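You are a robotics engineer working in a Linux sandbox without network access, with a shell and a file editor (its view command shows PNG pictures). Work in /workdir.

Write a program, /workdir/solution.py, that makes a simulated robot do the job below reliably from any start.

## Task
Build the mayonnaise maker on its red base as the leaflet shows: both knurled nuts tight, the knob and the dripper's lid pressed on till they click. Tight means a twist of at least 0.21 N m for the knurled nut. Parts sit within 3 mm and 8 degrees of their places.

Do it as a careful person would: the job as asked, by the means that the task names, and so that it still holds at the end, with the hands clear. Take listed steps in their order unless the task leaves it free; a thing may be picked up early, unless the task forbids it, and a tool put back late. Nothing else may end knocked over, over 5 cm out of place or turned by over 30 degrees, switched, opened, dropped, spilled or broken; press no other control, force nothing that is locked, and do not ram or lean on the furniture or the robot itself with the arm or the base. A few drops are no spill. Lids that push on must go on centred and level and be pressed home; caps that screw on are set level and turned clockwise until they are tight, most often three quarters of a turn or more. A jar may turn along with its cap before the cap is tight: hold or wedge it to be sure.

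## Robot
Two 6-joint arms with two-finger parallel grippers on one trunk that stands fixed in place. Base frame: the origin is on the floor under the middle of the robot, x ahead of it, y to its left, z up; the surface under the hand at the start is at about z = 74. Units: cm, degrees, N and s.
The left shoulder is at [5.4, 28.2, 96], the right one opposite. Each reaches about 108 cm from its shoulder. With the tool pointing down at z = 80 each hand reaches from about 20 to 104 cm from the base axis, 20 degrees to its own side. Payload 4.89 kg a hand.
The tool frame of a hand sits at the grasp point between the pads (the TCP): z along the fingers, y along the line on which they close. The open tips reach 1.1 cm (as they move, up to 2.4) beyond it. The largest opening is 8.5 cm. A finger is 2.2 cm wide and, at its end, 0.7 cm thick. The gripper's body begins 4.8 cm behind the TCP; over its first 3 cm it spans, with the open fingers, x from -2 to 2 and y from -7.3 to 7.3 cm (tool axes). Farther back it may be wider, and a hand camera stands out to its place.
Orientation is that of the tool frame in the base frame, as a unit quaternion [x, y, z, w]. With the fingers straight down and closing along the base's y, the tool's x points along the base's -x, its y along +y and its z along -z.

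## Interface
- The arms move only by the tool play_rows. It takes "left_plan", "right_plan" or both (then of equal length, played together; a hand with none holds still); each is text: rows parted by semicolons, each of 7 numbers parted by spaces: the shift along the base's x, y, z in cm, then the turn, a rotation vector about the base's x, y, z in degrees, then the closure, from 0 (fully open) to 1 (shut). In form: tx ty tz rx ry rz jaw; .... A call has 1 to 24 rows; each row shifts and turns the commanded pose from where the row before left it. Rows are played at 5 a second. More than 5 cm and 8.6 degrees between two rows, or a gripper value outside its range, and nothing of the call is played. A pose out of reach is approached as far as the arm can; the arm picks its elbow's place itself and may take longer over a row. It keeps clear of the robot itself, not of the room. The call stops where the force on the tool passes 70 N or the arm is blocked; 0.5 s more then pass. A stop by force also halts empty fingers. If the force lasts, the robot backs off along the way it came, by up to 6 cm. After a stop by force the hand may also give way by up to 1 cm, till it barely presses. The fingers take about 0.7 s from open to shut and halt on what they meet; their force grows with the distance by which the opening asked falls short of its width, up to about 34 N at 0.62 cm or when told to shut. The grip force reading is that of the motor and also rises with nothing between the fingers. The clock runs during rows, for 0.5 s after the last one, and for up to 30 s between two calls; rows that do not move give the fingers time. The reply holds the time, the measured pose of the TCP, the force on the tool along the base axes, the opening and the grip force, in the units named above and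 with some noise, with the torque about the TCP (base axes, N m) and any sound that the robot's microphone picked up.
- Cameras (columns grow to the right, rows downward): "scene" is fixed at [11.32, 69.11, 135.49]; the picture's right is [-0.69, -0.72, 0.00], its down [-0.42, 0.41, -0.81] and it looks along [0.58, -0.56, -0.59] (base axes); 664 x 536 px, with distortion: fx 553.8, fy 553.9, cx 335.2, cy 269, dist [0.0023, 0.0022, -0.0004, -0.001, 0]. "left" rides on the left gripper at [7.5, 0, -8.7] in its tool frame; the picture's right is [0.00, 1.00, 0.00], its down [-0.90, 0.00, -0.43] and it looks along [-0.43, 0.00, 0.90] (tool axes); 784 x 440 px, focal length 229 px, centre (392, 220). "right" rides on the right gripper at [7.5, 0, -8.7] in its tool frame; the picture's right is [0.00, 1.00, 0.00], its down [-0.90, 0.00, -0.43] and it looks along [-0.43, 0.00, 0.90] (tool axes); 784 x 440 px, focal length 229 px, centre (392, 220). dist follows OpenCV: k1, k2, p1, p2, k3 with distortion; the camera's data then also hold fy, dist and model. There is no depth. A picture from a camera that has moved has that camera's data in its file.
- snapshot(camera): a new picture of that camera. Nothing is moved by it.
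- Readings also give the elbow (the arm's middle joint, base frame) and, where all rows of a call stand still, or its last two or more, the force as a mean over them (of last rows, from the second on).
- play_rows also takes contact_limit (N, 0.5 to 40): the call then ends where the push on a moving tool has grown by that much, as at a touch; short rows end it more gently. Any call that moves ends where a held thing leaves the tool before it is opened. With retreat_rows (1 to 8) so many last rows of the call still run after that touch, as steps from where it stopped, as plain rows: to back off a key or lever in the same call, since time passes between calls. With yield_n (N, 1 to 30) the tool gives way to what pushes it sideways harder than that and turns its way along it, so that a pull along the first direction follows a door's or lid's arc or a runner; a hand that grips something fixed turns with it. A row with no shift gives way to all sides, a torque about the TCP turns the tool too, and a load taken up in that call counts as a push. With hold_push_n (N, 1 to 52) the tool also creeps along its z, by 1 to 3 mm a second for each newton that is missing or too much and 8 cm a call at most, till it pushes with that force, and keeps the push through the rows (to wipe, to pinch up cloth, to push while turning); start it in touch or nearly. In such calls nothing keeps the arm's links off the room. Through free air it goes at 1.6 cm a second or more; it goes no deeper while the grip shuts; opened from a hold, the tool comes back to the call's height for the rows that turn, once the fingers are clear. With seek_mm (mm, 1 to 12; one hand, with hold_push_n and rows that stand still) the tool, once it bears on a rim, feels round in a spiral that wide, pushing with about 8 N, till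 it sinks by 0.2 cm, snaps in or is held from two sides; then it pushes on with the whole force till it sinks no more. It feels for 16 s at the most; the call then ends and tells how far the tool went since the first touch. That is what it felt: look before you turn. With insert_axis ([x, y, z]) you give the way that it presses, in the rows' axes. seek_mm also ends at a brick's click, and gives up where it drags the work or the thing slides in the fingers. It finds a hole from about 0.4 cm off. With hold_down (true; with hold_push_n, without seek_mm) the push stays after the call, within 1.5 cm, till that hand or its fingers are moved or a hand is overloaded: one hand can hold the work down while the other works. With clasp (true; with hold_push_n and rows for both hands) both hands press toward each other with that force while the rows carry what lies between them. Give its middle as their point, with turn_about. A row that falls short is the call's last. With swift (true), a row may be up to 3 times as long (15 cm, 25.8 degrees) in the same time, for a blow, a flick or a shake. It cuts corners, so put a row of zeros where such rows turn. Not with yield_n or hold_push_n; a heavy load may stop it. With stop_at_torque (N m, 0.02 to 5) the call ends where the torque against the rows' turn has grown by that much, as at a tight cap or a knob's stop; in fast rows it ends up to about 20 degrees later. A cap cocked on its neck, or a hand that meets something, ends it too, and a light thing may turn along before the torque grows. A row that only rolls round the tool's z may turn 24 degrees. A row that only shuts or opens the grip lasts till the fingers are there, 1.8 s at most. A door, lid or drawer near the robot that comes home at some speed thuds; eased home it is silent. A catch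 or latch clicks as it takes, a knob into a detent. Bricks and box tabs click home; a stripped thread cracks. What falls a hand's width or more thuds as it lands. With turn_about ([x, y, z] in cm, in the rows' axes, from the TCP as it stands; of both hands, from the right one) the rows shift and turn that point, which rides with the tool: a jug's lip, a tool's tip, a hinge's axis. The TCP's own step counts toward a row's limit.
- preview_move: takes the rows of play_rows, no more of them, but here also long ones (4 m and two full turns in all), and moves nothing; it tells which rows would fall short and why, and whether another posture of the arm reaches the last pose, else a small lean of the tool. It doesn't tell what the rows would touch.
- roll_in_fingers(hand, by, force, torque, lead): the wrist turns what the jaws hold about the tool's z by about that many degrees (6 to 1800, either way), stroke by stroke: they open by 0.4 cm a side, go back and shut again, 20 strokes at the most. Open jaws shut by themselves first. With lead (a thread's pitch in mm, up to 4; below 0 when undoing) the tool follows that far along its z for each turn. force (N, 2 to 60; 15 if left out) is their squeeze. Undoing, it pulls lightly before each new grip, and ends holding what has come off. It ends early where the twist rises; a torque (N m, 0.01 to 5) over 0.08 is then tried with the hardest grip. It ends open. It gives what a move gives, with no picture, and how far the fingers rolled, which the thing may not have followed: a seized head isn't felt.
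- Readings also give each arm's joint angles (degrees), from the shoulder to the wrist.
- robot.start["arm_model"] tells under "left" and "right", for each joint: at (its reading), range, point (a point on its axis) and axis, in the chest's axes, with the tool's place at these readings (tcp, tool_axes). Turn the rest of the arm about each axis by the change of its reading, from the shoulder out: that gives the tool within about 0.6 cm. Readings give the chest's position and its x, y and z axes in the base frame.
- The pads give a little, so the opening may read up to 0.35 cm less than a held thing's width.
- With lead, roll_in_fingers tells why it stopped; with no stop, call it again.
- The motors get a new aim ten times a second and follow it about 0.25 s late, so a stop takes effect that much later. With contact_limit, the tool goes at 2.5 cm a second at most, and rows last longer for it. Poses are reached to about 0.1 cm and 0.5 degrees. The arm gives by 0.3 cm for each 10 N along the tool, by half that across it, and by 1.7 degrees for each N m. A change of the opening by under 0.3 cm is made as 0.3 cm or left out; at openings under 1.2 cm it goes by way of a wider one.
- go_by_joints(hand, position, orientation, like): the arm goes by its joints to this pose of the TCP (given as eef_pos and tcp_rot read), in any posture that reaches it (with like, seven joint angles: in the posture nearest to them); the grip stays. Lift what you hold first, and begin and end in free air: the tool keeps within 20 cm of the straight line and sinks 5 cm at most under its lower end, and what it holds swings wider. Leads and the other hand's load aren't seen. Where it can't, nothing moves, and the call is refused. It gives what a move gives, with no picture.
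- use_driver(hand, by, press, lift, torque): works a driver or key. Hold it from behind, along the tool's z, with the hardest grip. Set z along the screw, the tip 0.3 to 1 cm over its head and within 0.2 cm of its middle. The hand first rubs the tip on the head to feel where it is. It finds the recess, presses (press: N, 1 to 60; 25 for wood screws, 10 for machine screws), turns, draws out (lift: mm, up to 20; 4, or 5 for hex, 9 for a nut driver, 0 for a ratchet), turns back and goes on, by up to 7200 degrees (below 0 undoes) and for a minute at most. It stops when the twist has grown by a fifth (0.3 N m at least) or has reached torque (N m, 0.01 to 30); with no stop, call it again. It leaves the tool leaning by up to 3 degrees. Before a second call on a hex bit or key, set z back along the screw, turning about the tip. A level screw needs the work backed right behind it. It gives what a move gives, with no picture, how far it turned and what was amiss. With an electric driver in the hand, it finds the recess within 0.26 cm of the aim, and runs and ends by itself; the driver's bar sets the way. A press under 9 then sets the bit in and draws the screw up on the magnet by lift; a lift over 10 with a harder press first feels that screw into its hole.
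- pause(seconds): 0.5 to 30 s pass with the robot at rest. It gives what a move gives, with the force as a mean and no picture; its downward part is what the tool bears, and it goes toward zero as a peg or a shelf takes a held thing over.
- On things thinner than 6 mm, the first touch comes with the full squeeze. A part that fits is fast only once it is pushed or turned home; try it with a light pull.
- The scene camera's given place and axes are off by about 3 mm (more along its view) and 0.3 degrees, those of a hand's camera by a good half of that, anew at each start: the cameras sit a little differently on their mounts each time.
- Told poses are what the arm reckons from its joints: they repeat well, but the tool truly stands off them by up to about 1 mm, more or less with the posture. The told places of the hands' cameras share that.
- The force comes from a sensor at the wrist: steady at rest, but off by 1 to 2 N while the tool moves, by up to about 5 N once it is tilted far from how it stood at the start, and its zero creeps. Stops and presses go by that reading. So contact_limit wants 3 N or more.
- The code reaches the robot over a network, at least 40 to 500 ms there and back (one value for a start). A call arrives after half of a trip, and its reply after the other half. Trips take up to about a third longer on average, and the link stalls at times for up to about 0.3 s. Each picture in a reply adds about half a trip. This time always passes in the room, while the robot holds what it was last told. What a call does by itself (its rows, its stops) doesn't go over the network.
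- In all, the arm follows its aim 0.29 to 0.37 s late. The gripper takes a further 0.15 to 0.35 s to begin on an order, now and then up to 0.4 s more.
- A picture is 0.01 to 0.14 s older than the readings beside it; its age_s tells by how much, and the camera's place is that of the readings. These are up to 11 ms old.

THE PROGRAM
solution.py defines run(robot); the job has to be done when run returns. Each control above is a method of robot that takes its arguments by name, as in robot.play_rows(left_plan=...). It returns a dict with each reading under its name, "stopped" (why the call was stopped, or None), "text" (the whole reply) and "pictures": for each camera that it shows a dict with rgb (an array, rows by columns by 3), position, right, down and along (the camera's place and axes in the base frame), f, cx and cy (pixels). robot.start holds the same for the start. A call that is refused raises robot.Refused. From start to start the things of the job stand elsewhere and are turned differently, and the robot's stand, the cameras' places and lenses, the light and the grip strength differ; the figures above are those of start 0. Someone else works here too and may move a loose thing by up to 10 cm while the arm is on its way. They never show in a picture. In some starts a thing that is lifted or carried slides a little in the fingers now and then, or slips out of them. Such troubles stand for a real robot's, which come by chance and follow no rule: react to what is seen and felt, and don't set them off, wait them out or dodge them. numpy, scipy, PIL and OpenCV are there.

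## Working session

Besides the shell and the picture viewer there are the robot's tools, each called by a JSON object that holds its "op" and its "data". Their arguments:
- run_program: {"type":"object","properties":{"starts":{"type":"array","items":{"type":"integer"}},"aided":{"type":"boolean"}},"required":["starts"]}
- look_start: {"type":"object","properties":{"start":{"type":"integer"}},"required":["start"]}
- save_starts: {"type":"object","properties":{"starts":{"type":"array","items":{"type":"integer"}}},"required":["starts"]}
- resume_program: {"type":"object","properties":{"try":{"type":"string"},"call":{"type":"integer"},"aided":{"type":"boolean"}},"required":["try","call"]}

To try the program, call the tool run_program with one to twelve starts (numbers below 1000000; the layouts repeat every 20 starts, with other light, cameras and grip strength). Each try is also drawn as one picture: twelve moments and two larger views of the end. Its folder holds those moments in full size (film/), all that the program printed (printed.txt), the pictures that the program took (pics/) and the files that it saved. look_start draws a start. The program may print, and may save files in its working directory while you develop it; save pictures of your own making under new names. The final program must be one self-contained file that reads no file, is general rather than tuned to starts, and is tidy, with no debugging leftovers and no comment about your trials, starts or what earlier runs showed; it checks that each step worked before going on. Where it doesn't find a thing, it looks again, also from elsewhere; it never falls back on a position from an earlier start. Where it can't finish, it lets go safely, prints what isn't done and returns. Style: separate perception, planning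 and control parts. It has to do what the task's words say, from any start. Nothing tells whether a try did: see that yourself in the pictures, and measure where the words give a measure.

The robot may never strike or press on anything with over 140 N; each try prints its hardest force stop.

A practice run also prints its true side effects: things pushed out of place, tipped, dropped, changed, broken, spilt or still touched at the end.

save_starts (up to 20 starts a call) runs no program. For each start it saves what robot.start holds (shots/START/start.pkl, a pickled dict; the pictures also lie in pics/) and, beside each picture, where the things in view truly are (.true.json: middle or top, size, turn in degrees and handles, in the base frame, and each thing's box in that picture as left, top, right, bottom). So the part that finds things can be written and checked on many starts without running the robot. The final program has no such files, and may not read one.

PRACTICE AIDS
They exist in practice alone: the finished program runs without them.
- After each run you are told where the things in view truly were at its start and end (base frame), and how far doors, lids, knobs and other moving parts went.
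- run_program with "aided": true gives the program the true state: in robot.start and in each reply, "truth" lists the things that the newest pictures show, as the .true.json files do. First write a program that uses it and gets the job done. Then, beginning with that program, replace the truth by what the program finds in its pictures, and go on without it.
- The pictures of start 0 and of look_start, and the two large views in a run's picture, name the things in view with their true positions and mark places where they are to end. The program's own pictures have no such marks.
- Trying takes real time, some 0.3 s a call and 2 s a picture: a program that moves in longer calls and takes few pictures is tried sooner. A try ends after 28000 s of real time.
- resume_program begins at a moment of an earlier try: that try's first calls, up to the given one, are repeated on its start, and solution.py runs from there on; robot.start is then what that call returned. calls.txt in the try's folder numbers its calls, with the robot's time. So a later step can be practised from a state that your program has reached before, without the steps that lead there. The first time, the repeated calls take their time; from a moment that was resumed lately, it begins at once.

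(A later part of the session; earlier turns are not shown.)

View /workdir/v/a.png

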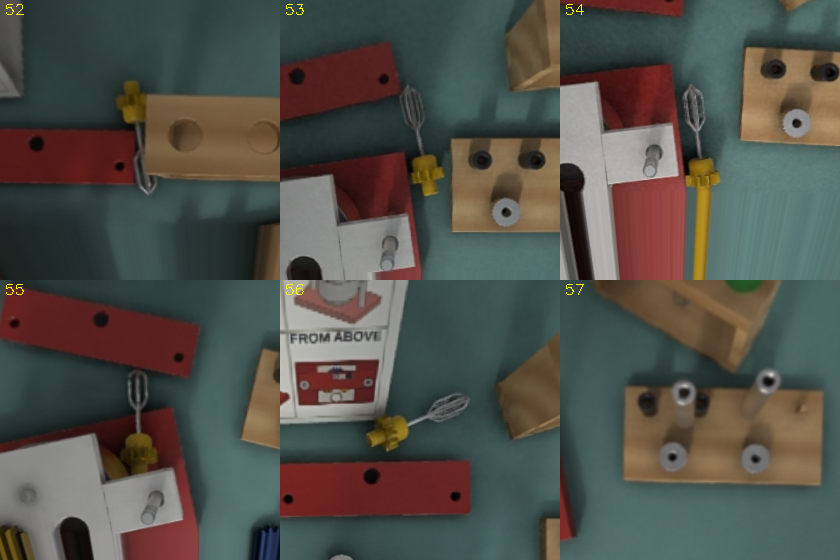

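```bash
cd /workdir && ls && wc -l src/*.py && cat src/1_model.py
```

```text
build.sh
cal0.py
col.py
core0.py
crop.py
crops.py
dev.py
dev_truthjob.py
drops.py
ds.py
e1.py
e2.py
e3.py
e4.py
e5.py
e6.py
ed.py
g.py
inj.py
last.sh
leaf.py
lib0.py
lib1.py
m2.py
meas.py
mech.py
mech2.py
mech3.py
mech_head.py
mont.py
nt.py
pics
plancheck.py
rp.py
runs
shots
show.py
slides.py
solution.py
src
src_018
start0
t_cal.py
t_crop.py
t_dbg.py
t_dbg2.py
t_fall.py
t_fit.py
t_hand.py
t_plan.py
t_rack.py
t_rim.py
t_rod.py
t_search.py
t_side.py
t_stock.py
t_tmp.py
tab.py
v
  360 src/1_model.py
  634 src/2_vision.py
  263 src/3_plan.py
  122 src/4_control.py
  474 src/5_job.py
 1853 total
"""Builds the mayonnaise maker on its red base, step by step as the leaflet shows.

Lengths are in cm, angles in degrees, forces in N. A pose is a 4 x 4 matrix.
The frame of a part has its origin in its foot, on the axis by which it is mounted.
"""
from dataclasses import dataclass, field, replace
from functools import lru_cache
from itertools import islice

import cv2
import numpy as np
from scipy.ndimage import gaussian_filter1d, maximum_filter1d
from scipy.optimize import least_squares
from scipy.spatial.transform import Rotation

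inv = np.linalg.inv
norm = np.linalg.norm


class Setback(Exception):
    """A step went wrong in a way that another attempt may mend."""


# ======================================================================================
# Geometry
# ======================================================================================

def frame(position=(0, 0, 0), turn=(0, 0, 0)):
    """Pose from a position and a rotation vector."""
    pose = np.eye(4)
    pose[:3, :3] = cv2.Rodrigues(np.radians(np.array(turn, float)))[0]
    pose[:3, 3] = position
    return pose


def upright(x=0.0, y=0.0, z=0.0, yaw=0.0):
    return frame((x, y, z), (0, 0, yaw))


def transform(pose, points):
    return np.asarray(points) @ pose[:3, :3].T + pose[:3, 3]


def transform_all(poses, points):
    return points @ poses[:, :3, :3].transpose(0, 2, 1) + poses[:, None, :3, 3]


def shifted(pose, shift):
    return frame(shift) @ pose


def raised(pose, rise):
    return shifted(pose, (0, 0, rise))


def at_height(pose, z):
    return raised(pose, z - pose[2, 3])


def turn_of(pose):
    return Rotation.from_matrix(pose[:3, :3]).as_rotvec(degrees=True)


def heading(pose):
    """Yaw of a part or of a tool, read from its y axis."""
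    return np.degrees(np.arctan2(-pose[0, 1], pose[1, 1]))


def pitch_of(tool):
    return np.degrees(np.arctan2(-tool[2, 0], -tool[2, 2]))


def levelled(pose):
    return upright(*pose[:3, 3], heading(pose))


def wrap(angle, period=360.0):
    return (angle + period / 2) % period - period / 2


def turned_toward(pose, yaw, period):
    """The pose turned about its own axis by whole periods, as near to a yaw as that goes."""
    turn = wrap(yaw - heading(pose))
    return pose @ upright(yaw=turn - wrap(turn, period) if period else turn)


def tool_pose(position=(0, 0, 0), yaw=0.0, pitch=0.0, roll=0.0):
    """Fingers down, the camera behind them; a pitch swings the tips away from the camera."""
    return (upright(*position, yaw) @ frame(turn=(0, -pitch, 0)) @ frame(turn=(roll, 0, 0))
            @ frame(turn=(0, 180, 0)))


def disc(radius, z0, z1, x=0.0, y=0.0):
    """A solid is an upright prism: middle, half sizes, corner radius, bottom and top."""
    return [x, y, radius, radius, radius, z0, z1]


def slab(x0, x1, y0, y1, z0, z1):
    return [(x0 + x1) / 2, (y0 + y1) / 2, (x1 - x0) / 2, (y1 - y0) / 2, 0.0, z0, z1]


def corners(solids):
    """Points around the tops and the bottoms of solids."""
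    angles = np.radians(np.arange(7.5, 360, 15))
    ring = np.c_[np.cos(angles), np.sin(angles)]
    return np.vstack([np.c_[(x, y) + np.sign(ring) * (length - radius, width - radius) + ring * radius,
                            np.full(len(ring), z)]
                      for x, y, length, width, radius, *heights in solids for z in heights])


def gaps(solids, points):
    """Signed distances of points from the sides, the tops and the bottoms of solids."""
    solids = np.asarray(solids)
    out = np.abs(points[..., None, :2] - solids[:, :2]) - solids[:, 2:4] + solids[:, 4:5]
    side = norm(np.maximum(out, 0), axis=-1) + np.minimum(out.max(-1), 0) - solids[:, 4]
    return side, points[..., None, 2] - solids[:, 6], solids[:, 5] - points[..., None, 2]


# ======================================================================================
# The robot's hands and the kit
# ======================================================================================

TABLE = 74.0
BASE_FACING = -90.0             # the leaflet shows the maker with its dripper toward the builder
FULL_OPENING = 8.5
CAMERA_ON_TOOL = (frame((7.5, 0, -8.7)) @ frame(turn=(0, -25.5, 0)) @ frame(turn=(0, 0, 90)))


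def tip_depth(opening):
    """How far the finger tips reach beyond the TCP."""
    return np.interp(opening, [0.0, 1.7, 2.5, 3.4, 5.1, 6.8, 8.5],
                     [2.38, 2.40, 2.37, 2.28, 2.04, 1.65, 1.05])


def hand_section(opening, rise):
    """The gripper at a height above its tips: its inner and outer half width, and its half thickness."""
    half = opening / 2
    outer = np.interp(rise, [2.0, 3.7, 4.5, 8.0, 10.5, 12.0],
                      [half + 0.75, half + 1.4, half + 3.1, max(half + 3.1, 6.3), 6.3, 4.3])
    return np.where(rise < tip_depth(opening) + 4.7, half, -0.01), outer, np.interp(rise, [3.7, 4.5, 9.5, 10.5], [1.1, 2.0, 2.0, 3.8])


@dataclass
class Grip:
    """How a kind of part is taken: across which width, how high above its foot and where."""
    width: float
    height: float
    spots: tuple = ()           # (x, y, yaw of the tool); a round part has none
    offset: float = 0.0         # of a round part: from its axis along the closing line
    pitches: tuple = (0, 10, 20, 28, 35)
    room: float = 2.0           # how much wider the fingers are opened


@dataclass(eq=False)
class Kind:
    name: str
    solids: list
    grip: Grip = None
    period: float = 0.0         # the turn after which it looks the same; 0 if round
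    hang: float = 0.0           # of a part that cannot stand: how far it reaches down through the rack

    @property
    def whole(self):
        return self

    @property
    def height(self):
        return max(solid[6] for solid in self.solids)

    @property
    def keyed(self):
        """Whether it matters how it is turned."""
        return self.period >= 90


ROD_X = 8.5
BASE = Kind("base", [slab(-10.5, 10.5, -6.5, 6.5, 0, 2.2), disc(0.4, 2.2, 16.6, -ROD_X),
                     disc(0.4, 2.2, 16.6, ROD_X)], period=180)
BOWL = Kind("bowl", [disc(5.5, 0, 8.2)], Grip(0.4, 6.0, offset=5.4, pitches=(0,)))
PILLAR = Kind("pillar", [disc(0.9, 0, 8.5)], Grip(1.75, 6.8))
DECK = Kind("deck", [slab(-5, 5, -5.8, 5.4, 0, 1.2), slab(-10, 10, -1.8, 1.8, 0, 1.2),
                     disc(0.4, 1.2, 2.1, 0, 2.2)],
            Grip(3.6, 0.2, ((-6.4, 0, 180), (6.4, 0, 0)), pitches=(0, 10)), 360)
BEATER = Kind("beater", [disc(0.8, 0, 2.0), disc(1.12, 2.0, 8.9), disc(1.7, 8.9, 9.9), disc(0.7, 9.9, 11.25)],
              Grip(1.4, 10.0), 30, hang=8.9)
GEAR = Kind("gear", [disc(2.7, 0, 1.0), disc(0.68, 1.0, 3.7),
                     slab(-0.38, 0.38, -0.38, 0.38, 3.7, 5.1)], Grip(1.4, 1.6), 90)
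SPACER = Kind("spacer", [disc(0.9, 0, 2.5)], Grip(1.75, 0.6))
BRIDGE = Kind("bridge", [slab(-10, 10, -1.8, 3.6, 0, 1.0)],
              Grip(5.4, 0.2, tuple((x, 0.9, yaw) for x in (0, -3, 3, -6, 6) for yaw in (0, 180)),
                   pitches=(0, 10), room=1.2), 360)
NUT = Kind("nut", [disc(1.4, 0, 1.6)], Grip(2.75, 0.3, pitches=(0,)))
DRIPPER = Kind("dripper", [disc(0.45, 0, 2.0), disc(1.6, 2.0, 6.6)], Grip(3.2, 4.4), hang=2.0)
LID = Kind("lid", [disc(1.3, 0, 0.8), disc(1.6, 0.8, 1.9)], Grip(3.2, 0.8, pitches=(0, 10)))
CRANK = Kind("crank", [slab(-0.85, 0.85, -0.85, 0.85, 0, 1.4), slab(0.85, 4.15, -0.7, 0.7, 0, 1.0),
                       disc(0.25, 1.0, 2.4, 3.4)],
             Grip(1.7, 0.25, ((0, 0, 0), (0, 0, 180)), pitches=(0, 10)), 360)
KNOB = Kind("knob", [disc(0.8, 0, 1.6), disc(0.95, 1.6, 3.2)], Grip(1.85, 1.2))

TRAY = Kind("tray", [slab(-10, 10, -4.75, 4.75, 0, 1.2)], period=180)
PEG = Kind("peg", [disc(0.3, 0, 3.2)])
RACK = Kind("rack", [slab(-8.5, 8.5, -3, 3, 0, 10)], period=180)
KEPT_ON = {PILLAR: TRAY, SPACER: TRAY, NUT: TRAY, BEATER: RACK, DRIPPER: RACK}
PLATFORMS = (TRAY, RACK, BASE, DECK, BRIDGE)
TABLE_TOP = Kind("table", [slab(0, 130, -90, 90, -3, 0)])
BACK_OF_TABLE = Kind("wall and leaflet", [slab(102, 130, -90, 90, 0, 99)]
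                     + [slab(85 + 0.54 * z, 130, 5, 65, 0, z + 4) for z in range(0, 26, 4)])


@dataclass(eq=False)
class Posture(Kind):
    """A way in which a part may come to lie when it falls. Its frame is level, on the ground under it."""
    part: Kind = None
    lean: np.ndarray = None     # the pose of the part in that frame
    tilt: float = 0.0           # how far the part is tipped over about y
    band: np.ndarray = None     # the ends of the line on which fingers that close along y can take it

    @property
    def whole(self):
        return self.part

    def resting(self, tilt):
        """The pose of its frame where the part is tipped to another tilt and set on the ground."""
        turned = frame(turn=(0, tilt - self.tilt, 0))
        return raised(turned, -transform(turned @ self.lean, corners(self.part.solids))[:, 2].min())


def tumbled(kind, tilts, width, band, first=np.eye(4)):
    """The postures of a part that is turned in some way first, and then tipped over by several angles."""
    postures = []
    for tilt in tilts:
        lean = frame(turn=(0, tilt, 0)) @ first
        points = transform(lean, corners(kind.solids))
        middle = transform(lean, np.mean(band, axis=0)) if kind.hang else (points.min(0) + points.max(0)) / 2
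        lean = shifted(lean, -np.r_[middle[:2], points[:, 2].min()])
        boxes = [transform(lean, corners([solid])) for solid in kind.solids]
        solids = [slab(*np.c_[box.min(0), box.max(0)].ravel()) for box in boxes]
        period = 0 if tilt % 180 == 0 and not kind.keyed else 360
        postures.append(Posture(kind.name, solids, Grip(width, 0.0), period, 0.0, kind, lean, tilt,
                                transform(lean, band)))
    return postures


def on_axis(z0, z1):
    return [(0, 0, z0), (0, 0, z1)]


CRANK_ENDS = [(1.65, -0.7, 0.75), (1.65, 0.7, 0.75)]
POSTURES = {
    PILLAR: tumbled(PILLAR, (0, 55, 75, 90), 1.75, on_axis(5.0, 8.0)),
    BEATER: tumbled(BEATER, (60, 85), 1.4, on_axis(10.0, 11.25)),
    GEAR: tumbled(GEAR, (0, 121), 5.3, on_axis(0.0, 1.0)),
    SPACER: tumbled(SPACER, (0, 90), 1.75, on_axis(0.2, 2.4)),
    NUT: tumbled(NUT, (0, 45, 90, 135, 180), 2.75, on_axis(0.5, 1.6)),
    DRIPPER: tumbled(DRIPPER, (60, 90, 180), 3.2, on_axis(4.4, 6.5)),
    LID: tumbled(LID, (0, 60, 90, 135, 180), 3.2, on_axis(0.8, 1.9)),
    CRANK: [posture for side in (90, -90)
            for posture in tumbled(CRANK, (60, 90), 5.0, CRANK_ENDS, upright(yaw=side))]
    + tumbled(CRANK, (0,), 5.0, CRANK_ENDS, upright(yaw=90))
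    + tumbled(CRANK, (180,), 5.0, CRANK_ENDS, upright(yaw=90) @ frame(turn=(0, 14, 0))),
    KNOB: tumbled(KNOB, (0, 87, 180), 1.85, on_axis(1.9, 3.0)),
}


@dataclass(eq=False)
class Step:
    """One part going onto its host: its seat, and the height at which it first meets its guide."""
    kind: Kind
    host: Kind
    seat: tuple
    entry: float
    proud: float = 0.0          # how far above its seat it stays till it is screwed or pressed home


LEAFLET = [
    Step(BOWL, BASE, (0, 0, 1.6), 2.2),
    Step(PILLAR, BASE, (-ROD_X, 0, 2.2), 16.6),
    Step(PILLAR, BASE, (ROD_X, 0, 2.2), 16.6),
    Step(DECK, BASE, (0, 0, 10.7), 16.6),
    Step(BEATER, DECK, (-2.2, -1.2, -7.7), 1.2),
    Step(BEATER, DECK, (2.2, -1.2, -7.7), 1.2),
    Step(GEAR, DECK, (0, 2.2, 1.2), 2.2),
    Step(SPACER, BASE, (-ROD_X, 0, 11.9), 16.6),
    Step(SPACER, BASE, (ROD_X, 0, 11.9), 16.6),
    Step(BRIDGE, BASE, (0, 0, 14.4), 17.0),
    Step(NUT, BASE, (-ROD_X, 0, 15.4), 16.6, 0.7),
    Step(NUT, BASE, (ROD_X, 0, 15.4), 16.6, 0.7),
    Step(DRIPPER, DECK, (0, -4.4, -0.8), 1.2),
    Step(LID, DRIPPER, (0, 0, 5.8), 6.6, 0.1),
    Step(CRANK, GEAR, (0, 0, 3.7), 5.1),
    Step(KNOB, CRANK, (3.4, 0, 1.0), 2.4, 0.15),
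]


@dataclass(eq=False)
class Item:
    """One real part, and what is known of where it is."""
    kind: Kind
    pose: np.ndarray
    mounted: bool = False
    doubtful: bool = False      # it may have fallen, and has not been looked at closely since
    bad_grasps: list = field(default_factory=list)

    @property
    def fallen(self):
        return self.kind is not self.kind.whole

    @property
    def top(self):
        return self.pose[2, 3] + self.kind.height


ROOM = [Item(TABLE_TOP, upright(z=TABLE)), Item(BACK_OF_TABLE, upright(z=TABLE))]


@dataclass
class World:
    items: list = field(default_factory=list)
    fixtures: list = field(default_factory=list)

    def lacks(self, kind):
        return sum(step.kind is kind for step in LEAFLET) > sum(item.kind.whole is kind for item in self.items)

    def loose(self, kind):
        return [item for item in self.items if item.kind.whole is kind and not item.mounted]

    def mounted(self, kind):
        return next(item for item in self.items if item.kind is kind and item.mounted)

    def others(self, item):
        return [other for other in self.items if other is not item]

    def obstacles(self, item):
        return self.others(item) + self.fixtures

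    def ground(self, points, without=None):
        """The height of what a part would stand on at some places."""
        level = np.full(points.shape[:-1], TABLE)
        for item in self.obstacles(without):
            if item.kind in PLATFORMS:
                plates = [solid for solid in item.kind.solids if solid[4] == 0]
                over = gaps(plates, transform(inv(levelled(item.pose)), points))[0].min(-1) < 0
                level[over] = np.maximum(level[over], item.pose[2, 3] + plates[0][6])
        return level

    def skyline(self, without=None):
        return max((other.top for other in self.obstacles(without)), default=TABLE + BASE.height)

    def move_built(self, base_pose):
        change = base_pose @ inv(self.mounted(BASE).pose)
        for item in self.items:
            if item.mounted:
                item.pose = change @ item.pose

    def seat(self, step):
        """The level pose in which a part ends, straight under the mouth of its guide."""
        host = self.mounted(step.host).pose
        mouth = transform(host, (*step.seat[:2], step.entry))
        return upright(*mouth[:2], transform(host, step.seat)[2], heading(host))
```

```bash
cd /workdir && cat src/2_vision.py
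```

```text
# ======================================================================================
# Perception: what the parts look like
# ======================================================================================

@dataclass(frozen=True)
class Colour:
    """A colour as log red/green, log blue/green and log brightness against the table's."""
    middle: tuple
    spread: tuple
    contrast: tuple = None      # the mix of channels that drops at its edges, if one always does

    def likeness(self, rgb):
        red, green, blue = np.moveaxis(np.log(np.maximum(rgb, 0) + 0.05), -1, 0)
        shade = (red - green, blue - green, np.log(np.maximum(rgb.mean(-1), 0) + 0.05))
        distance = sum(((value - middle) / spread) ** 2
                       for value, middle, spread in zip(shade, self.middle, self.spread))
        return 1 / (1 + distance ** 3)


TABLE_TINT = np.array([0.74, 1.0, 0.98])
RED = Colour((1.0, 0.0, -0.3), (0.65, 0.5, 2.0), (1.0, -1.0, 0.0))
BLUE = Colour((-0.4, 0.6, -0.3), (0.55, 0.4, 2.0), (0.0, -1.0, 1.0))
YELLOW = Colour((0.2, -1.4, 0.0), (0.45, 0.85, 2.0), (0.25, 0.75, -1.0))
OCHRE = Colour((0.25, -1.0, -0.5), (0.5, 0.85, 2.5))
GREEN = Colour((-0.75, -0.7, -0.8), (0.6, 0.48, 2.5), (-0.5, 1.0, -0.5))
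WOOD = Colour((0.22, -0.34, 0.1), (0.22, 0.22, 1.5))
WHITE = Colour((0.0, 0.0, 0.6), (0.18, 0.2, 0.85))
SHADED = Colour((0.0, 0.0, 0.1), (0.2, 0.22, 1.5))
STEEL = Colour((0.0, 0.0, 0.4), (0.18, 0.2, 1.1))
DULL = Colour((0.0, 0.0, -0.7), (0.2, 0.25, 1.0))
BLACK = Colour((0.0, 0.0, -1.4), (0.6, 0.6, 0.95), (-0.4, -0.4, -0.4))


def circle(radius, x=0.0, y=0.0):
    angles = np.linspace(0, 2 * np.pi, int(np.clip(radius * 36, 20, 120)), endpoint=False)
    return np.c_[x + radius * np.cos(angles), y + radius * np.sin(angles)]


def polygon(corners, spacing):
    corners = np.array(corners, float)
    return np.vstack([np.linspace(start, end, int(norm(end - start) / spacing) + 1, endpoint=False)
                      for start, end in zip(corners, np.roll(corners, -1, 0))])


def rectangle(x0, x1, y0, y1, spacing):
    return polygon([(x0, y0), (x1, y0), (x1, y1), (x0, y1)], spacing)


def cog(teeth, root, tip):
    flanks = ((root, -0.3), (tip, -0.11), (tip, 0.11), (root, 0.3))
    return polygon([transform(upright(yaw=(tooth + share) * 360 / teeth), (radius, 0, 0))[:2]
                    for tooth in range(teeth) for radius, share in flanks], 0.3)


@dataclass
class Rim:
    """A level edge of a part: around a top face, around a hole in it, or around a foot."""
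    role: str
    loop: np.ndarray            # counter-clockwise
    z: float
    colour: Colour

    def __post_init__(self):
        ahead = np.roll(self.loop, -1, 0) - self.loop
        self.points = np.c_[self.loop + ahead / 2, np.full(len(ahead), self.z)]
        self.along = np.c_[ahead / norm(ahead, axis=1, keepdims=True), np.zeros(len(ahead))]
        self.along *= -1 if self.role == "hole" else 1
        self.outward = np.cross(self.along, (0, 0, 1))

    def shows(self, eye):
        """Where it stands out for an eye in the part's frame; creases do on mirroring metal only."""
        facing = ((eye - self.points) * self.outward).sum(1) > 0
        if self.role == "foot":
            return facing
        return ~facing | (self.colour in (STEEL, DULL))


def walls(loop, z0, z1, colour):
    return [Rim("top", loop, z1, colour), Rim("foot", loop, z0, colour)]


DECK_OUTLINE = [(-5, -5.8), (5, -5.8), (5, -1.8), (10, -1.8), (10, 1.8), (5, 1.8), (5, 5.4),
                (-5, 5.4), (-5, 1.8), (-10, 1.8), (-10, -1.8), (-5, -1.8)]
DECK_HOLES = [(1.22, -2.2, -1.2), (1.22, 2.2, -1.2), (0.52, 0, -4.4), (0.47, -ROD_X, 0), (0.47, ROD_X, 0)]
BRIDGE_HOLES = [(0.75, 0, 2.2), (0.47, -ROD_X, 0), (0.47, ROD_X, 0)]

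# The first rim of a kind bounds the face by which it is searched for.
RIMS = {
    "base": walls(rectangle(-10.5, 10.5, -6.5, 6.5, 0.4), 0.1, 2.1, RED)
    + [Rim("top", circle(0.38, x), 16.57, STEEL) for x in (-ROD_X, ROD_X)],
    "bowl": [Rim("top", circle(5.45), 8.25, DULL)],
    "pillar": [Rim("top", circle(0.91), 8.5, STEEL), Rim("hole", circle(0.45), 8.48, STEEL)],
    "deck": walls(polygon(DECK_OUTLINE, 0.4), 0.05, 1.15, WHITE)
    + [Rim("hole", circle(*hole), 1.15, WHITE) for hole in DECK_HOLES],
    "beater": walls(cog(12, 1.2, 1.7), 8.95, 9.9, YELLOW)
    + [Rim("top", circle(0.67), 11.25, OCHRE), Rim("foot", circle(1.15), 7.68, YELLOW)],
    "gear": walls(cog(20, 2.2, 2.7), 0.0, 0.95, BLUE)
    + [Rim("top", rectangle(-0.4, 0.4, -0.4, 0.4, 0.07), 5.05, STEEL)],
    "spacer": walls(circle(0.9), 0.05, 2.45, BLACK),
    "bridge": walls(rectangle(-10, 10, -1.8, 3.6, 0.4), 0.05, 0.95, RED)
    + [Rim("hole", circle(*hole), 0.95, RED) for hole in BRIDGE_HOLES],
    "nut": [Rim("top", circle(1.38), 1.58, STEEL), Rim("hole", circle(0.43), 1.58, STEEL)],
    "dripper": walls(circle(1.59), 2.15, 6.6, GREEN),
    "lid": walls(circle(1.6), 0.9, 1.75, WHITE),
    "crank": [Rim("top", rectangle(0.7, 4.17, -0.74, 0.74, 0.15), 0.95, STEEL),
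              Rim("top", rectangle(-0.85, 0.85, -0.85, 0.85, 0.15), 1.38, STEEL),
              Rim("hole", rectangle(-0.44, 0.44, -0.44, 0.44, 0.15), 1.38, STEEL),
              Rim("top", circle(0.21, 3.4), 2.4, STEEL)],
    "knob": [Rim("top", circle(0.95), 2.95, BLACK), Rim("foot", circle(0.8), 0.1, BLACK)],
    "tray": walls(rectangle(-10, 10, -4.75, 4.75, 0.4), 0.05, 1.15, WOOD),
    "rack": walls(rectangle(-8.5, 8.5, -3, 3, 0.4), 0.05, 9.95, WOOD),
}
# Convex lumps that make up a part, where its solids are not close enough to its shape.
LUMPS = {
    "beater": [(YELLOW, [disc(1.6, 8.95, 9.9)]), (YELLOW, [disc(1.15, 7.68, 8.95)]),
               (YELLOW, [disc(0.67, 9.9, 11.25)]), (STEEL, [disc(0.2, 4.6, 7.68)])],
    "gear": [(BLUE, [disc(2.55, 0, 1.0)]), (STEEL, GEAR.solids[1:2]), (STEEL, GEAR.solids[2:])],
    "nut": [(SHADED, [disc(1.38, 0.5, 1.6)]), (SHADED, [disc(0.8, 0, 0.5)])],
    "lid": [(SHADED, [disc(1.45, 0.8, 1.9), disc(1.58, 0.9, 1.7)]), (SHADED, [disc(1.1, 0, 0.8), disc(1.22, 0.2, 0.8)])],
    "knob": [(BLACK, [disc(0.8, 1.5, 3.2), disc(0.95, 2.0, 2.95)]), (BLACK, [disc(0.8, 0, 1.5)])],
}


class Rims:
    """The look of a part that stands upright."""

    def __init__(self, kind):
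        self.kind, self.rims = kind, RIMS[kind.name]
        self.colour, self.z, self.marks = self.rims[0].colour, self.rims[0].z, self.rims[0].points[::8]
        self.faces = [(rim.role, rim.points) for rim in self.rims if rim.role != "foot" and abs(rim.z - self.z) < 0.5]

    def contours(self, eye):
        """The points, directions and colour of each edge that shows to an eye in the part's frame."""
        for rim in self.rims:
            shown = rim.shows(eye) & ~covered(rim.points, eye, Item(self.kind, np.eye(4)))
            yield rim.points[shown], rim.along[shown], rim.colour


class Silhouette:
    """The look of a part in any posture: the outline of its lumps."""
    SPACING = 0.15

    def __init__(self, posture):
        lumps = LUMPS.get(posture.name) or [(RIMS[posture.name][0].colour, [solid]) for solid in posture.part.solids]
        self.lumps = [(colour, transform(posture.lean, corners(solids))) for colour, solids in lumps]
        self.colour, self.marks = lumps[0][0], np.vstack([points[::6] for _, points in self.lumps])
        self.stepped = posture.part in (NUT, LID)       # only the step between their lumps tells which way up they are
        self.z = np.mean([points[:, 2].mean() for colour, points in self.lumps if colour is self.colour])
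        self.faces = [("top", self._outline(points, np.array([0, 0, 1e3])))
                      for colour, points in self.lumps if colour is self.colour]

    @staticmethod
    def _shadow(points, eye):
        return ((points - eye)[:, :2] * eye[2] / (eye[2] - points[:, 2:])).astype(np.float32)

    def _outline(self, points, eye):
        return points[cv2.convexHull(self._shadow(points, eye), returnPoints=False).ravel()]

    def contours(self, eye):
        outlines = [(colour, self._outline(points, eye), norm(points.mean(0) - eye)) for colour, points in self.lumps]
        for colour, outline, distance in outlines:
            ahead = np.roll(outline, -1, 0) - outline
            lengths = np.r_[0, np.cumsum(norm(ahead, axis=1))]
            stations = np.arange(0.05, lengths[-1], self.SPACING)
            side = np.searchsorted(lengths, stations) - 1
            along = ahead[side] / norm(ahead[side], axis=1, keepdims=True)
            points = outline[side] + along * (stations - lengths[side])[:, None]
            others = [self._shadow(other, eye) for _, other, its_distance in outlines
                      if other is not outline and (its_distance < distance or not self.stepped)]
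            shown = np.array([all(cv2.pointPolygonTest(other, spot.tolist(), True) < -0.06 for other in others)
                              for spot in self._shadow(points, eye)])
            shown &= norm(np.cross(along, points - eye), axis=1) > 0.4 * norm(points - eye, axis=1)
            yield points[shown], along[shown], colour


@lru_cache(maxsize=None)
def look_of(kind):
    return Rims(kind) if kind is kind.whole else Silhouette(kind)


# ======================================================================================
# Perception: pictures and measurements
# ======================================================================================

@dataclass
class Camera:
    """A hand camera: how it sits on the tool, and the colour that the table has in it."""
    mount: np.ndarray = field(default_factory=CAMERA_ON_TOOL.copy)
    table: np.ndarray = None
    calibrated: bool = False


@lru_cache(maxsize=64)
def hand_depths(opening, focal, centre, shape):
    """For each pixel, the depth at which the robot's own hand blocks the view."""
    columns, rows = np.meshgrid(np.arange(0, shape[1], 2), np.arange(0, shape[0], 2))
    rays = np.dstack([(columns - centre[0]) / focal, (rows - centre[1]) / focal, np.ones(rows.shape)])
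    depths = np.full(rows.shape, np.inf, np.float32)
    for depth in np.arange(15.0, 2.0, -0.2):
        x, y, z = np.moveaxis(transform(CAMERA_ON_TOOL, rays * depth), -1, 0)
        rise = tip_depth(opening) - z
        inner, outer, thick = hand_section(opening, rise)
        depths[(rise > 0) & (np.abs(x) < thick) & (np.abs(y) > inner) & (np.abs(y) < outer)] = depth
    return cv2.resize(cv2.erode(depths, np.ones((3, 3))), shape[::-1], interpolation=cv2.INTER_NEAREST)


class View:
    """One picture of a hand camera, balanced so that grey things are grey."""

    def __init__(self, camera, picture, tcp, opening):
        self.camera = camera
        self.load = None        # the item in the fingers, where it hides what is looked at
        self.focal = float(picture["f"])
        self.centre = (picture["cx"] - 0.5, picture["cy"] - 0.5)
        axes = np.array([picture["right"], picture["down"], picture["along"]], float).T
        turn = Rotation.from_matrix(axes @ CAMERA_ON_TOOL[:3, :3].T)
        self.tool = frame(tcp, turn.as_rotvec(degrees=True))
        rgb = cv2.GaussianBlur(np.asarray(picture["rgb"], np.float32), (0, 0), 0.6)
        if camera.table is None:
            camera.table = np.median(rgb[:len(rgb) // 2].reshape(-1, 3), axis=0)
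        self.rgb = rgb * (TABLE_TINT / camera.table).astype(np.float32)
        self.hand = hand_depths(round(opening, 1), self.focal, self.centre, rgb.shape[:2])

    @property
    def pose(self):
        return self.tool @ self.camera.mount

    def project(self, points, mount=None):
        local = transform(inv(self.pose if mount is None else self.tool @ mount), points)
        return local[..., :2] / np.maximum(local[..., 2:], 0.1) * self.focal + self.centre

    def sees(self, points):
        """Which points are in the picture and not behind the hand."""
        pixels = np.round(self.project(points)).astype(int)
        inner = np.clip(pixels, 4, np.array(self.hand.shape[::-1]) - 5)
        depth = transform(inv(self.pose), points)[..., 2]
        return (pixels == inner).all(-1) & (depth > 2) & (depth < self.hand[inner[..., 1], inner[..., 0]])

    def sample(self, pixels):
        return cv2.remap(self.rgb, pixels.astype(np.float32), None, cv2.INTER_LINEAR,
                         borderMode=cv2.BORDER_REPLICATE)


def covered(points, eye, item):
    """Which points an item hides from an eye."""
    points, eye = transform(inv(item.pose), points), transform(inv(item.pose), eye)
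    hidden = np.zeros(len(points), bool)
    for solid in item.kind.solids:
        heights = np.linspace(np.clip(points[:, 2] + 0.25, solid[5], None), solid[6], 24).T
        shares = (heights - points[:, 2:]) / (eye[2] - points[:, 2:])
        beside = gaps([solid], points[:, None] + shares[..., None] * (eye - points)[:, None])[0]
        hidden |= (beside.min((1, 2)) < -0.02) & (points[:, 2] + 0.25 < solid[6])
    return hidden


class Trace:
    """The edges that one picture shows along the rims of a part at a supposed pose."""
    STEP = 0.5

    def __init__(self, view, kind, pose, reach, blockers=()):
        self.view = view
        eye = view.pose[:3, 3]
        edges, directions, colours = zip(*look_of(kind).contours(transform(inv(pose), eye)))
        points = np.vstack(edges)
        places = transform(pose, points)
        keep = view.sees(places)
        for item in [*blockers, view.load] if view.load else blockers:
            keep[keep] = ~covered(places[keep], eye, item)
        self.rim = np.repeat(np.arange(len(edges)), [len(edge) for edge in edges])[keep]
        self.points, self.pixels = points[keep], view.project(places[keep])
        ahead = self.points + 0.01 * np.vstack(directions)[keep]
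        along = view.project(transform(pose, ahead)) - self.pixels
        self.normals = along[:, ::-1] * [-1, 1] / norm(along, axis=1, keepdims=True)
        self.offsets = np.arange(-np.ceil(reach), np.ceil(reach) + 0.1, self.STEP)
        self.slope = np.zeros((len(self.points), len(self.offsets)))
        self.strength = self.slope.copy()
        for index in np.unique(self.rim):
            self._scan(self.rim == index, colours[index])

    def _scan(self, chosen, colour):
        offsets = np.arange(self.offsets[0] - 2, self.offsets[-1] + 2.1, self.STEP)
        rgb = self.view.sample(self.pixels[chosen, None] + offsets[:, None] * self.normals[chosen, None])
        drop = rgb[:, 2:-6] - rgb[:, 6:-2]
        slope = norm(drop, axis=-1) * 0.6 if colour.contrast is None else np.maximum(drop @ colour.contrast, 0)
        contrast = slope / (rgb[:, 4:-4].mean(-1) + 0.3)
        self.slope[chosen] = slope
        self.strength[chosen] = contrast ** 2 / (contrast ** 2 + 0.06 ** 2) * colour.likeness(rgb[:, :-8])

    def crests(self):
        """The strength of the edges at their steepest, and nothing elsewhere."""
        steepest = self.slope >= maximum_filter1d(self.slope, 5, axis=1)
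        steepest[:, [0, -1]] = False
        return self.strength * steepest

    def votes(self, poses, blur):
< truncated lines 297-309 >
...inimum(before - 2 * top + after, -1e-9)), -1, 1)
        self.found = self.pixels + (self.offsets[best] + self.STEP * fine)[:, None] * self.normals
        self.weight = crests[rows, best]
        return self

    def misses(self, pose, mount=None):
        """How far outside the rims the matched edges lie, in pixels."""
        return ((self.found - self.view.project(transform(pose, self.points), mount)) * self.normals).sum(1)


@dataclass
class Fit:
    pose: np.ndarray
    shares: list                # for each view, the share of the visible rims that edges bear out
    count: int                  # the number of visible points in all views

    @property
    def support(self):
        return min(self.shares, default=0.0)

    @property
    def mean_support(self):
        return sum(self.shares) / max(len(self.shares), 1)


EDGE_NOISE = 0.5
FEW_POINTS = 15
SCATTER = np.vstack([np.zeros(6), np.random.default_rng(0).uniform(-2, 2, (1500, 6))])


def scattered(pose, spread):
    """Many poses around one, within twice the spreads of its own shifts and turns."""
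    changes = np.tile(np.eye(4), (len(SCATTER), 1, 1))
    changes[:, :3, 3] = SCATTER[:, :3] * spread[:3]
    changes[:, :3, :3] = Rotation.from_rotvec(SCATTER[:, 3:] * spread[3:], degrees=True).as_matrix()
    return pose @ changes


def vote(kind, guess, views, spread):
    """The pose around a guess that most edges agree with, and their share."""
    poses = scattered(guess, spread)
    votes, count = np.zeros(len(poses)), FEW_POINTS
    for view in views:
        marks = transform_all(poses[:60], look_of(kind).marks)
        strays = norm(view.project(marks) - view.project(marks[0]), axis=-1)[:, view.sees(marks[0])]
        reach = min(strays.max(initial=0.0), 30.0) + 2
        trace = Trace(view, kind, guess, reach)
        votes, count = votes + trace.votes(poses, 0.5 + reach / 12), count + len(trace.points)
    return poses[votes.argmax()], votes.max() / count


def settle(traces, misses, state):
    """Least squares that stray edges do not pull on; the state is in units of its spreads."""
    weight = np.concatenate([trace.weight for trace in traces])

    def costs(state):
        scaled = np.concatenate(misses(state)) / EDGE_NOISE
        return np.r_[np.sign(scaled) * np.sqrt(weight * np.log1p(scaled ** 2)), state]

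    return least_squares(costs, state, method="lm", max_nfev=200).x


def rate(pose, traces, misses):
    shares = [np.mean(trace.weight * (np.abs(miss) < 0.9))
              for trace, miss in zip(traces, misses) if len(miss) >= FEW_POINTS]
    return Fit(pose, shares, sum(len(miss) for miss in misses))


def fit(kind, guesses, views, spread, blockers=()):
    """Moves the best of some guesses onto the edges in some views."""
    spread = np.array(spread, float)
    polls = [vote(kind, guess, views, spread) for guess in guesses]
    best = int(np.argmax([share for _, share in polls]))
    change = inv(guesses[best]) @ vote(kind, polls[best][0], views, spread / 3)[0]
    state = np.r_[change[:3, 3] / spread[:3], turn_of(change) / spread[3:], 0.0]

    def pose_of(state):
        return guesses[best] @ frame(*(state[:6] * spread).reshape(2, 3))

    def misses(state):
        swell = 0.25 * state[6]
        return [trace.misses(pose_of(state)) - swell for trace in traces]

    for reach in (3, 2, 2):
        pose = pose_of(state)
        traces = [Trace(view, kind, pose, reach, blockers).match() for view in views]
        state = settle(traces, misses, state)
    return rate(pose_of(state), traces, misses(state))


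def calibrate(camera, base, views):
    """Finds how a camera sits on its tool, and with it the base, from views of the base."""
    spread = np.array([0.15, 0.15, 0.25, 0.2, 0.2, 0.2, 1.0, 1.0, 0.05, 2.0, 0.3])

    def poses(state):
        values = state * spread
        return frame(values[:3]) @ CAMERA_ON_TOOL @ frame(turn=values[3:6]), base @ upright(*values[6:10])

    def misses(state):
        mount, pose = poses(state)
        return [trace.misses(pose, mount) - state[10] * spread[10] for trace in traces]

    state = np.zeros(len(spread))
    for reach in (8, 4, 2):
        camera.mount, pose = poses(state)
        traces = [Trace(view, BASE, pose, reach).match() for view in views]
        state = settle(traces, misses, state)
    camera.mount, pose = poses(state)
    return rate(pose, traces, misses(state))


# Spreads of a part's shifts (x, y, z) and turns (about x, y, z) from where it is expected.
VAGUE = (0.8, 1.8, 0.05, 0.01, 0.01, 3.0)
ROUGH = (0.25, 0.25, 0.06, 0.01, 0.01, 2.0)
CLOSE = (0.1, 0.1, 0.12, 0.01, 0.01, 1.5)
KNOWN = (0.1, 0.1, 0.1, 0.01, 0.01, 0.2)
LEANING = (0.1, 0.1, 0.12, 2.5, 2.5, 1.5)
LEANING_ARM = (0.08, 0.08, 0.1, 0.5, 1.0, 1.5)
GRIPPED = (0.1, 0.1, 0.02, 0.05, 0.05, 1.5)
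SLID = (0.03, 0.03, 0.2, 0.1, 0.1, 0.5)
TWISTED = (0.2, 0.2, 0.3, 3.0, 3.0, 3.0)
FALLEN = (0.25, 0.25, 0.06, 0.3, 1.0, 5.0)
STRAYED = (0.2, 0.2, 0.05, 0.1, 0.3, 2.0)
ASKEW = (0.3, 0.3, 0.55, 3.0, 7.0, 5.0)
SURE = 0.35


def measure(item, views, spread, blockers=()):
    """Fits an item near its known pose; a cog is tried at every turn."""
    period = item.kind.period
    yaws = sorted(np.arange(-period / 2, period / 2, 3.0), key=abs) if 0 < period <= 90 else [0]
    near = [other for other in blockers if norm(other.pose[:2, 3] - item.pose[:2, 3]) < 20]
    return fit(item.kind, [item.pose @ upright(yaw=yaw) for yaw in yaws], views, spread, near)


def measure_held(kind, pose, view):
    """Fits a part in the fingers, which may have slid down from the pose it had in them."""
    guesses = [raised(pose, -slide) for slide in (0.0, 0.5, 1.0, 1.5, 2.0, -0.5)]
    slid = fit(kind, guesses, [view], SLID)
    if slid.support > 0.55:
        return slid
    twisted = fit(kind, guesses, [view], TWISTED)
    return twisted if twisted.support > max(slid.support + 0.25, 0.55) else slid


# ======================================================================================
# Perception: searching the table
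# ======================================================================================

CELL = 0.2
WORKPLACE = ((25.0, 101.0), (-55.0, 62.0))
SEARCH_ORDER = (BRIDGE, DECK, BOWL, GEAR, BEATER, DRIPPER, PILLAR, NUT, LID, CRANK, KNOB, SPACER)


@lru_cache(maxsize=None)
def template(kind, yaw):
    """Weights that reward a part's colour on its top face, and punish it around it and in its holes."""
    outlines = look_of(kind).faces
    half = int((max(norm(points[:, :2], axis=1).max() for _, points in outlines) + 1.2) / CELL)
    faces = {role: np.zeros((2 * half + 1, 2 * half + 1), np.uint8) for role in ("top", "hole")}
    for role, points in outlines:
        cells = transform(upright(yaw=yaw), points)[:, 1::-1] / CELL + half
        cv2.fillPoly(faces[role], [np.round(cells * 16).astype(np.int32)], 1, shift=4)
    inside, holes = faces["top"] > faces["hole"], cv2.erode(faces["hole"], np.ones((2, 2)))
    away = cv2.distanceTransform(1 - faces["top"], cv2.DIST_L2, 3) * CELL
    around = (away > 0.25) & (away < 1.0)
    return inside / inside.sum() - 0.8 * around / around.sum() - 0.4 * holes / max(holes.sum(), 1)


def likeness_from_above(colour, points, views):
    """How much some points have a colour; the views that look straight down on them count most."""
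    total, weights = 0.0, 1e-3
    for view in views:
        rays = view.pose[:3, 3] - points
        weight = view.sees(points) * (rays[..., 2] / norm(rays, axis=-1)) ** 6
        total, weights = total + weight * colour.likeness(view.sample(view.project(points))), weights + weight
    return total / weights


def terrain(world, area=WORKPLACE, without=None):
    """A grid of points on the table or on the flat things on it; it sinks where no part can be."""
    xs, ys = (np.arange(*span, CELL) for span in area)
    grid = np.dstack([*np.meshgrid(xs, ys, indexing="ij"), np.zeros((len(xs), len(ys)))])
    grid[..., 2] = world.ground(grid, without)
    grid[gaps(BACK_OF_TABLE.solids[:2], grid)[0].min(-1) < -1.0, 2] = TABLE - 1.0
    return grid


def candidates(kind, views, ground):
    """Scores and poses at which the top face of a part seems to be, the best first."""
    look, feet = look_of(kind), ground - (0, 0, kind.hang)
    likeness = likeness_from_above(look.colour, feet + (0, 0, look.z), views).astype(np.float32)
    yaws = np.arange(0, kind.period, 4 if kind is kind.whole else 10) if kind.period > 90 else np.zeros(1)
    scores = np.array([cv2.filter2D(likeness, -1, template(kind, yaw)) for yaw in yaws])
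    best = scores.max(0) * (feet[..., 2] > TABLE - 0.5)
    peaks = np.argwhere((best >= cv2.dilate(best, np.ones((11, 11)))) & (best > 0.25))
    return [(best[i, j], upright(*feet[i, j], yaws[scores[:, i, j].argmax()]))
            for i, j in sorted(peaks, key=lambda peak: -best[tuple(peak)])[:10]]


def views_of(item, views):
    """The two views that look most steeply down on an item."""
    top = transform(item.pose, [(0, 0, look_of(item.kind).z)])
    return sorted((view for view in views if view.sees(top)[0]),
                  key=lambda view: norm(view.pose[:2, 3] - top[0, :2]))[:2]


def rough_fit(item, views, others, spread=ROUGH):
    chosen = views_of(item, views)
    return measure(item, chosen, spread, others) if chosen else Fit(item.pose, [], 0)


def overlaps(item, other):
    middle = transform(inv(other.pose) @ item.pose, [(0, 0, item.kind.height / 2)])
    beside, above, below = gaps(other.kind.solids, middle)
    depth = np.maximum(above, below) - item.kind.height / 2 + 0.5
    in_hole = any(cv2.pointPolygonTest(points[:, :2].astype(np.float32), middle[0, :2].tolist(), True) > -0.2
                  for role, points in look_of(other.kind).faces if role == "hole")
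    return in_hole or bool((np.maximum(beside, depth) < 0.2).any())


def search(kinds, views, known, ground, spread=ROUGH, level=None):
    """The likeliest part of some kinds that is not one of the known items, and how likely it is."""
    best, most = None, 0.9
    for kind in kinds:
        for score, pose in candidates(kind, views, ground):
            item = Item(kind, pose)
            if (score + 1.0 < most or any(overlaps(item, other) for other in known)
                    or level is not None and abs(pose[2, 3] + kind.hang - level) > 0.5):
                continue
            found = rough_fit(item, views, known, spread)
            if found.mean_support > SURE and score + found.mean_support > most:
                best, most = Item(kind, found.pose), score + found.mean_support
    return best, most


def identify(item, views, world):
    """Finds from close views how a part lies that may have fallen; tells whether it is there at all."""
    area = [(middle - 7.0, middle + 7.0) for middle in item.pose[:2, 3]]
    ground, known, kind = terrain(world, area, item), world.others(item), item.kind.whole
    best, most = None, 0.0
    for posture in POSTURES.get(kind, [kind]):
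        poses = [pose for _, pose in candidates(posture, views, ground)
                 if not any(overlaps(Item(posture, pose), other) for other in known)]
        yaws = (0, 180) if posture.period else (0,)
        for guess in [pose @ upright(yaw=yaw) for pose in poses[:1] for yaw in yaws]:
            for spread, handicap in ((FALLEN, 0.0), (ASKEW, 0.1)):
                found = measure(Item(posture, guess), views, spread, known)
                sunk = transform(found.pose, corners(posture.solids))[:, 2].min() < TABLE - 0.9
                evidence = (found.mean_support - handicap - 0.4) * found.count
                if found.support > SURE and not sunk and evidence > most:
                    best, most = Item(posture, found.pose), evidence
    if best is None:
        return False
    if best.fallen and (best.pose @ best.kind.lean)[2, 2] > np.cos(np.radians(5)):
        best = Item(kind, levelled(best.pose @ best.kind.lean))
    item.kind, item.pose = best.kind, best.pose
    return True


def find_base(world, views):
    """Puts the base into the world, or moves it and all that is built on it to where it is now."""
    built = [item for item in world.items if item.mounted]
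    if built:
        found = max((measure(built[0], [view], ROUGH, built[1:]) for view in views),
                    key=lambda found: found.support * found.count)
        if found.support > 0.6 and found.count > 60:
            if norm(found.pose[:2, 3] - built[0].pose[:2, 3]) > 0.3:
                world.move_built(at_height(found.pose, built[0].pose[2, 3]))
            return
    base, _ = search([BASE], views, [], terrain(World()))
    if base is None:
        raise Setback("the base is not to be seen")
    facing = heading(built[0].pose) if built else BASE_FACING
    pose = turned_toward(base.pose, facing, BASE.period)
    if built:
        world.move_built(pose)
    else:
        world.items.append(Item(BASE, pose, mounted=True))


def find_fixtures(world, views):
    """Finds the rack and the tray; the tray's pegs go along with it."""
    found = []
    for kind in (TRAY, RACK):
        fixture, _ = search([kind], views, found, terrain(World()), VAGUE)
        earlier = next((item for item in world.fixtures if item.kind is kind), None)
        if not (fixture or earlier):
            raise Setback(f"the {kind.name} is not to be seen")
        found.append(fixture or earlier)
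    world.fixtures = found + [item for item in world.fixtures if item.kind is PEG]


def find_part(world, views, kind, false_leads):
    """Searches for a part in any place and posture."""
    known, ground = world.items + false_leads, terrain(world)
    standing, likelihood = search([kind], views, known, ground)
    if likelihood > 1.45:
        return standing
    fallen, other_likelihood = search(POSTURES.get(kind, [kind]), views, known, ground, ASKEW)
    return fallen if standing is None or other_likelihood > likelihood + 0.15 else standing


def find_kit(world, views):
    """Finds the parts as they are laid out at first: upright on the table, the tray or the rack."""
    for kind in SEARCH_ORDER:
        level = TABLE + (KEPT_ON[kind].height if kind in KEPT_ON else 0.0)
        while world.lacks(kind) and (item := search([kind], views, world.items, terrain(world), level=level)[0]):
            world.items.append(item)
            if kind in (PILLAR, SPACER):
                world.fixtures.append(Item(PEG, at_height(item.pose, TABLE)))


def take_stock(world, views):
    """Keeps the loose parts that are still where they were; the first time, it finds them all."""
    find_base(world, views)
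    find_fixtures(world, views)
    earlier, world.items = world.items, [item for item in world.items if item.mounted]
    if len(earlier) == 1:
        find_kit(world, views)
    for item in earlier:
        if not item.mounted:
            found = rough_fit(item, views, [other for other in earlier if other is not item])
            if found.mean_support > 0.55:
                item.pose = found.pose
                world.items.append(item)
```

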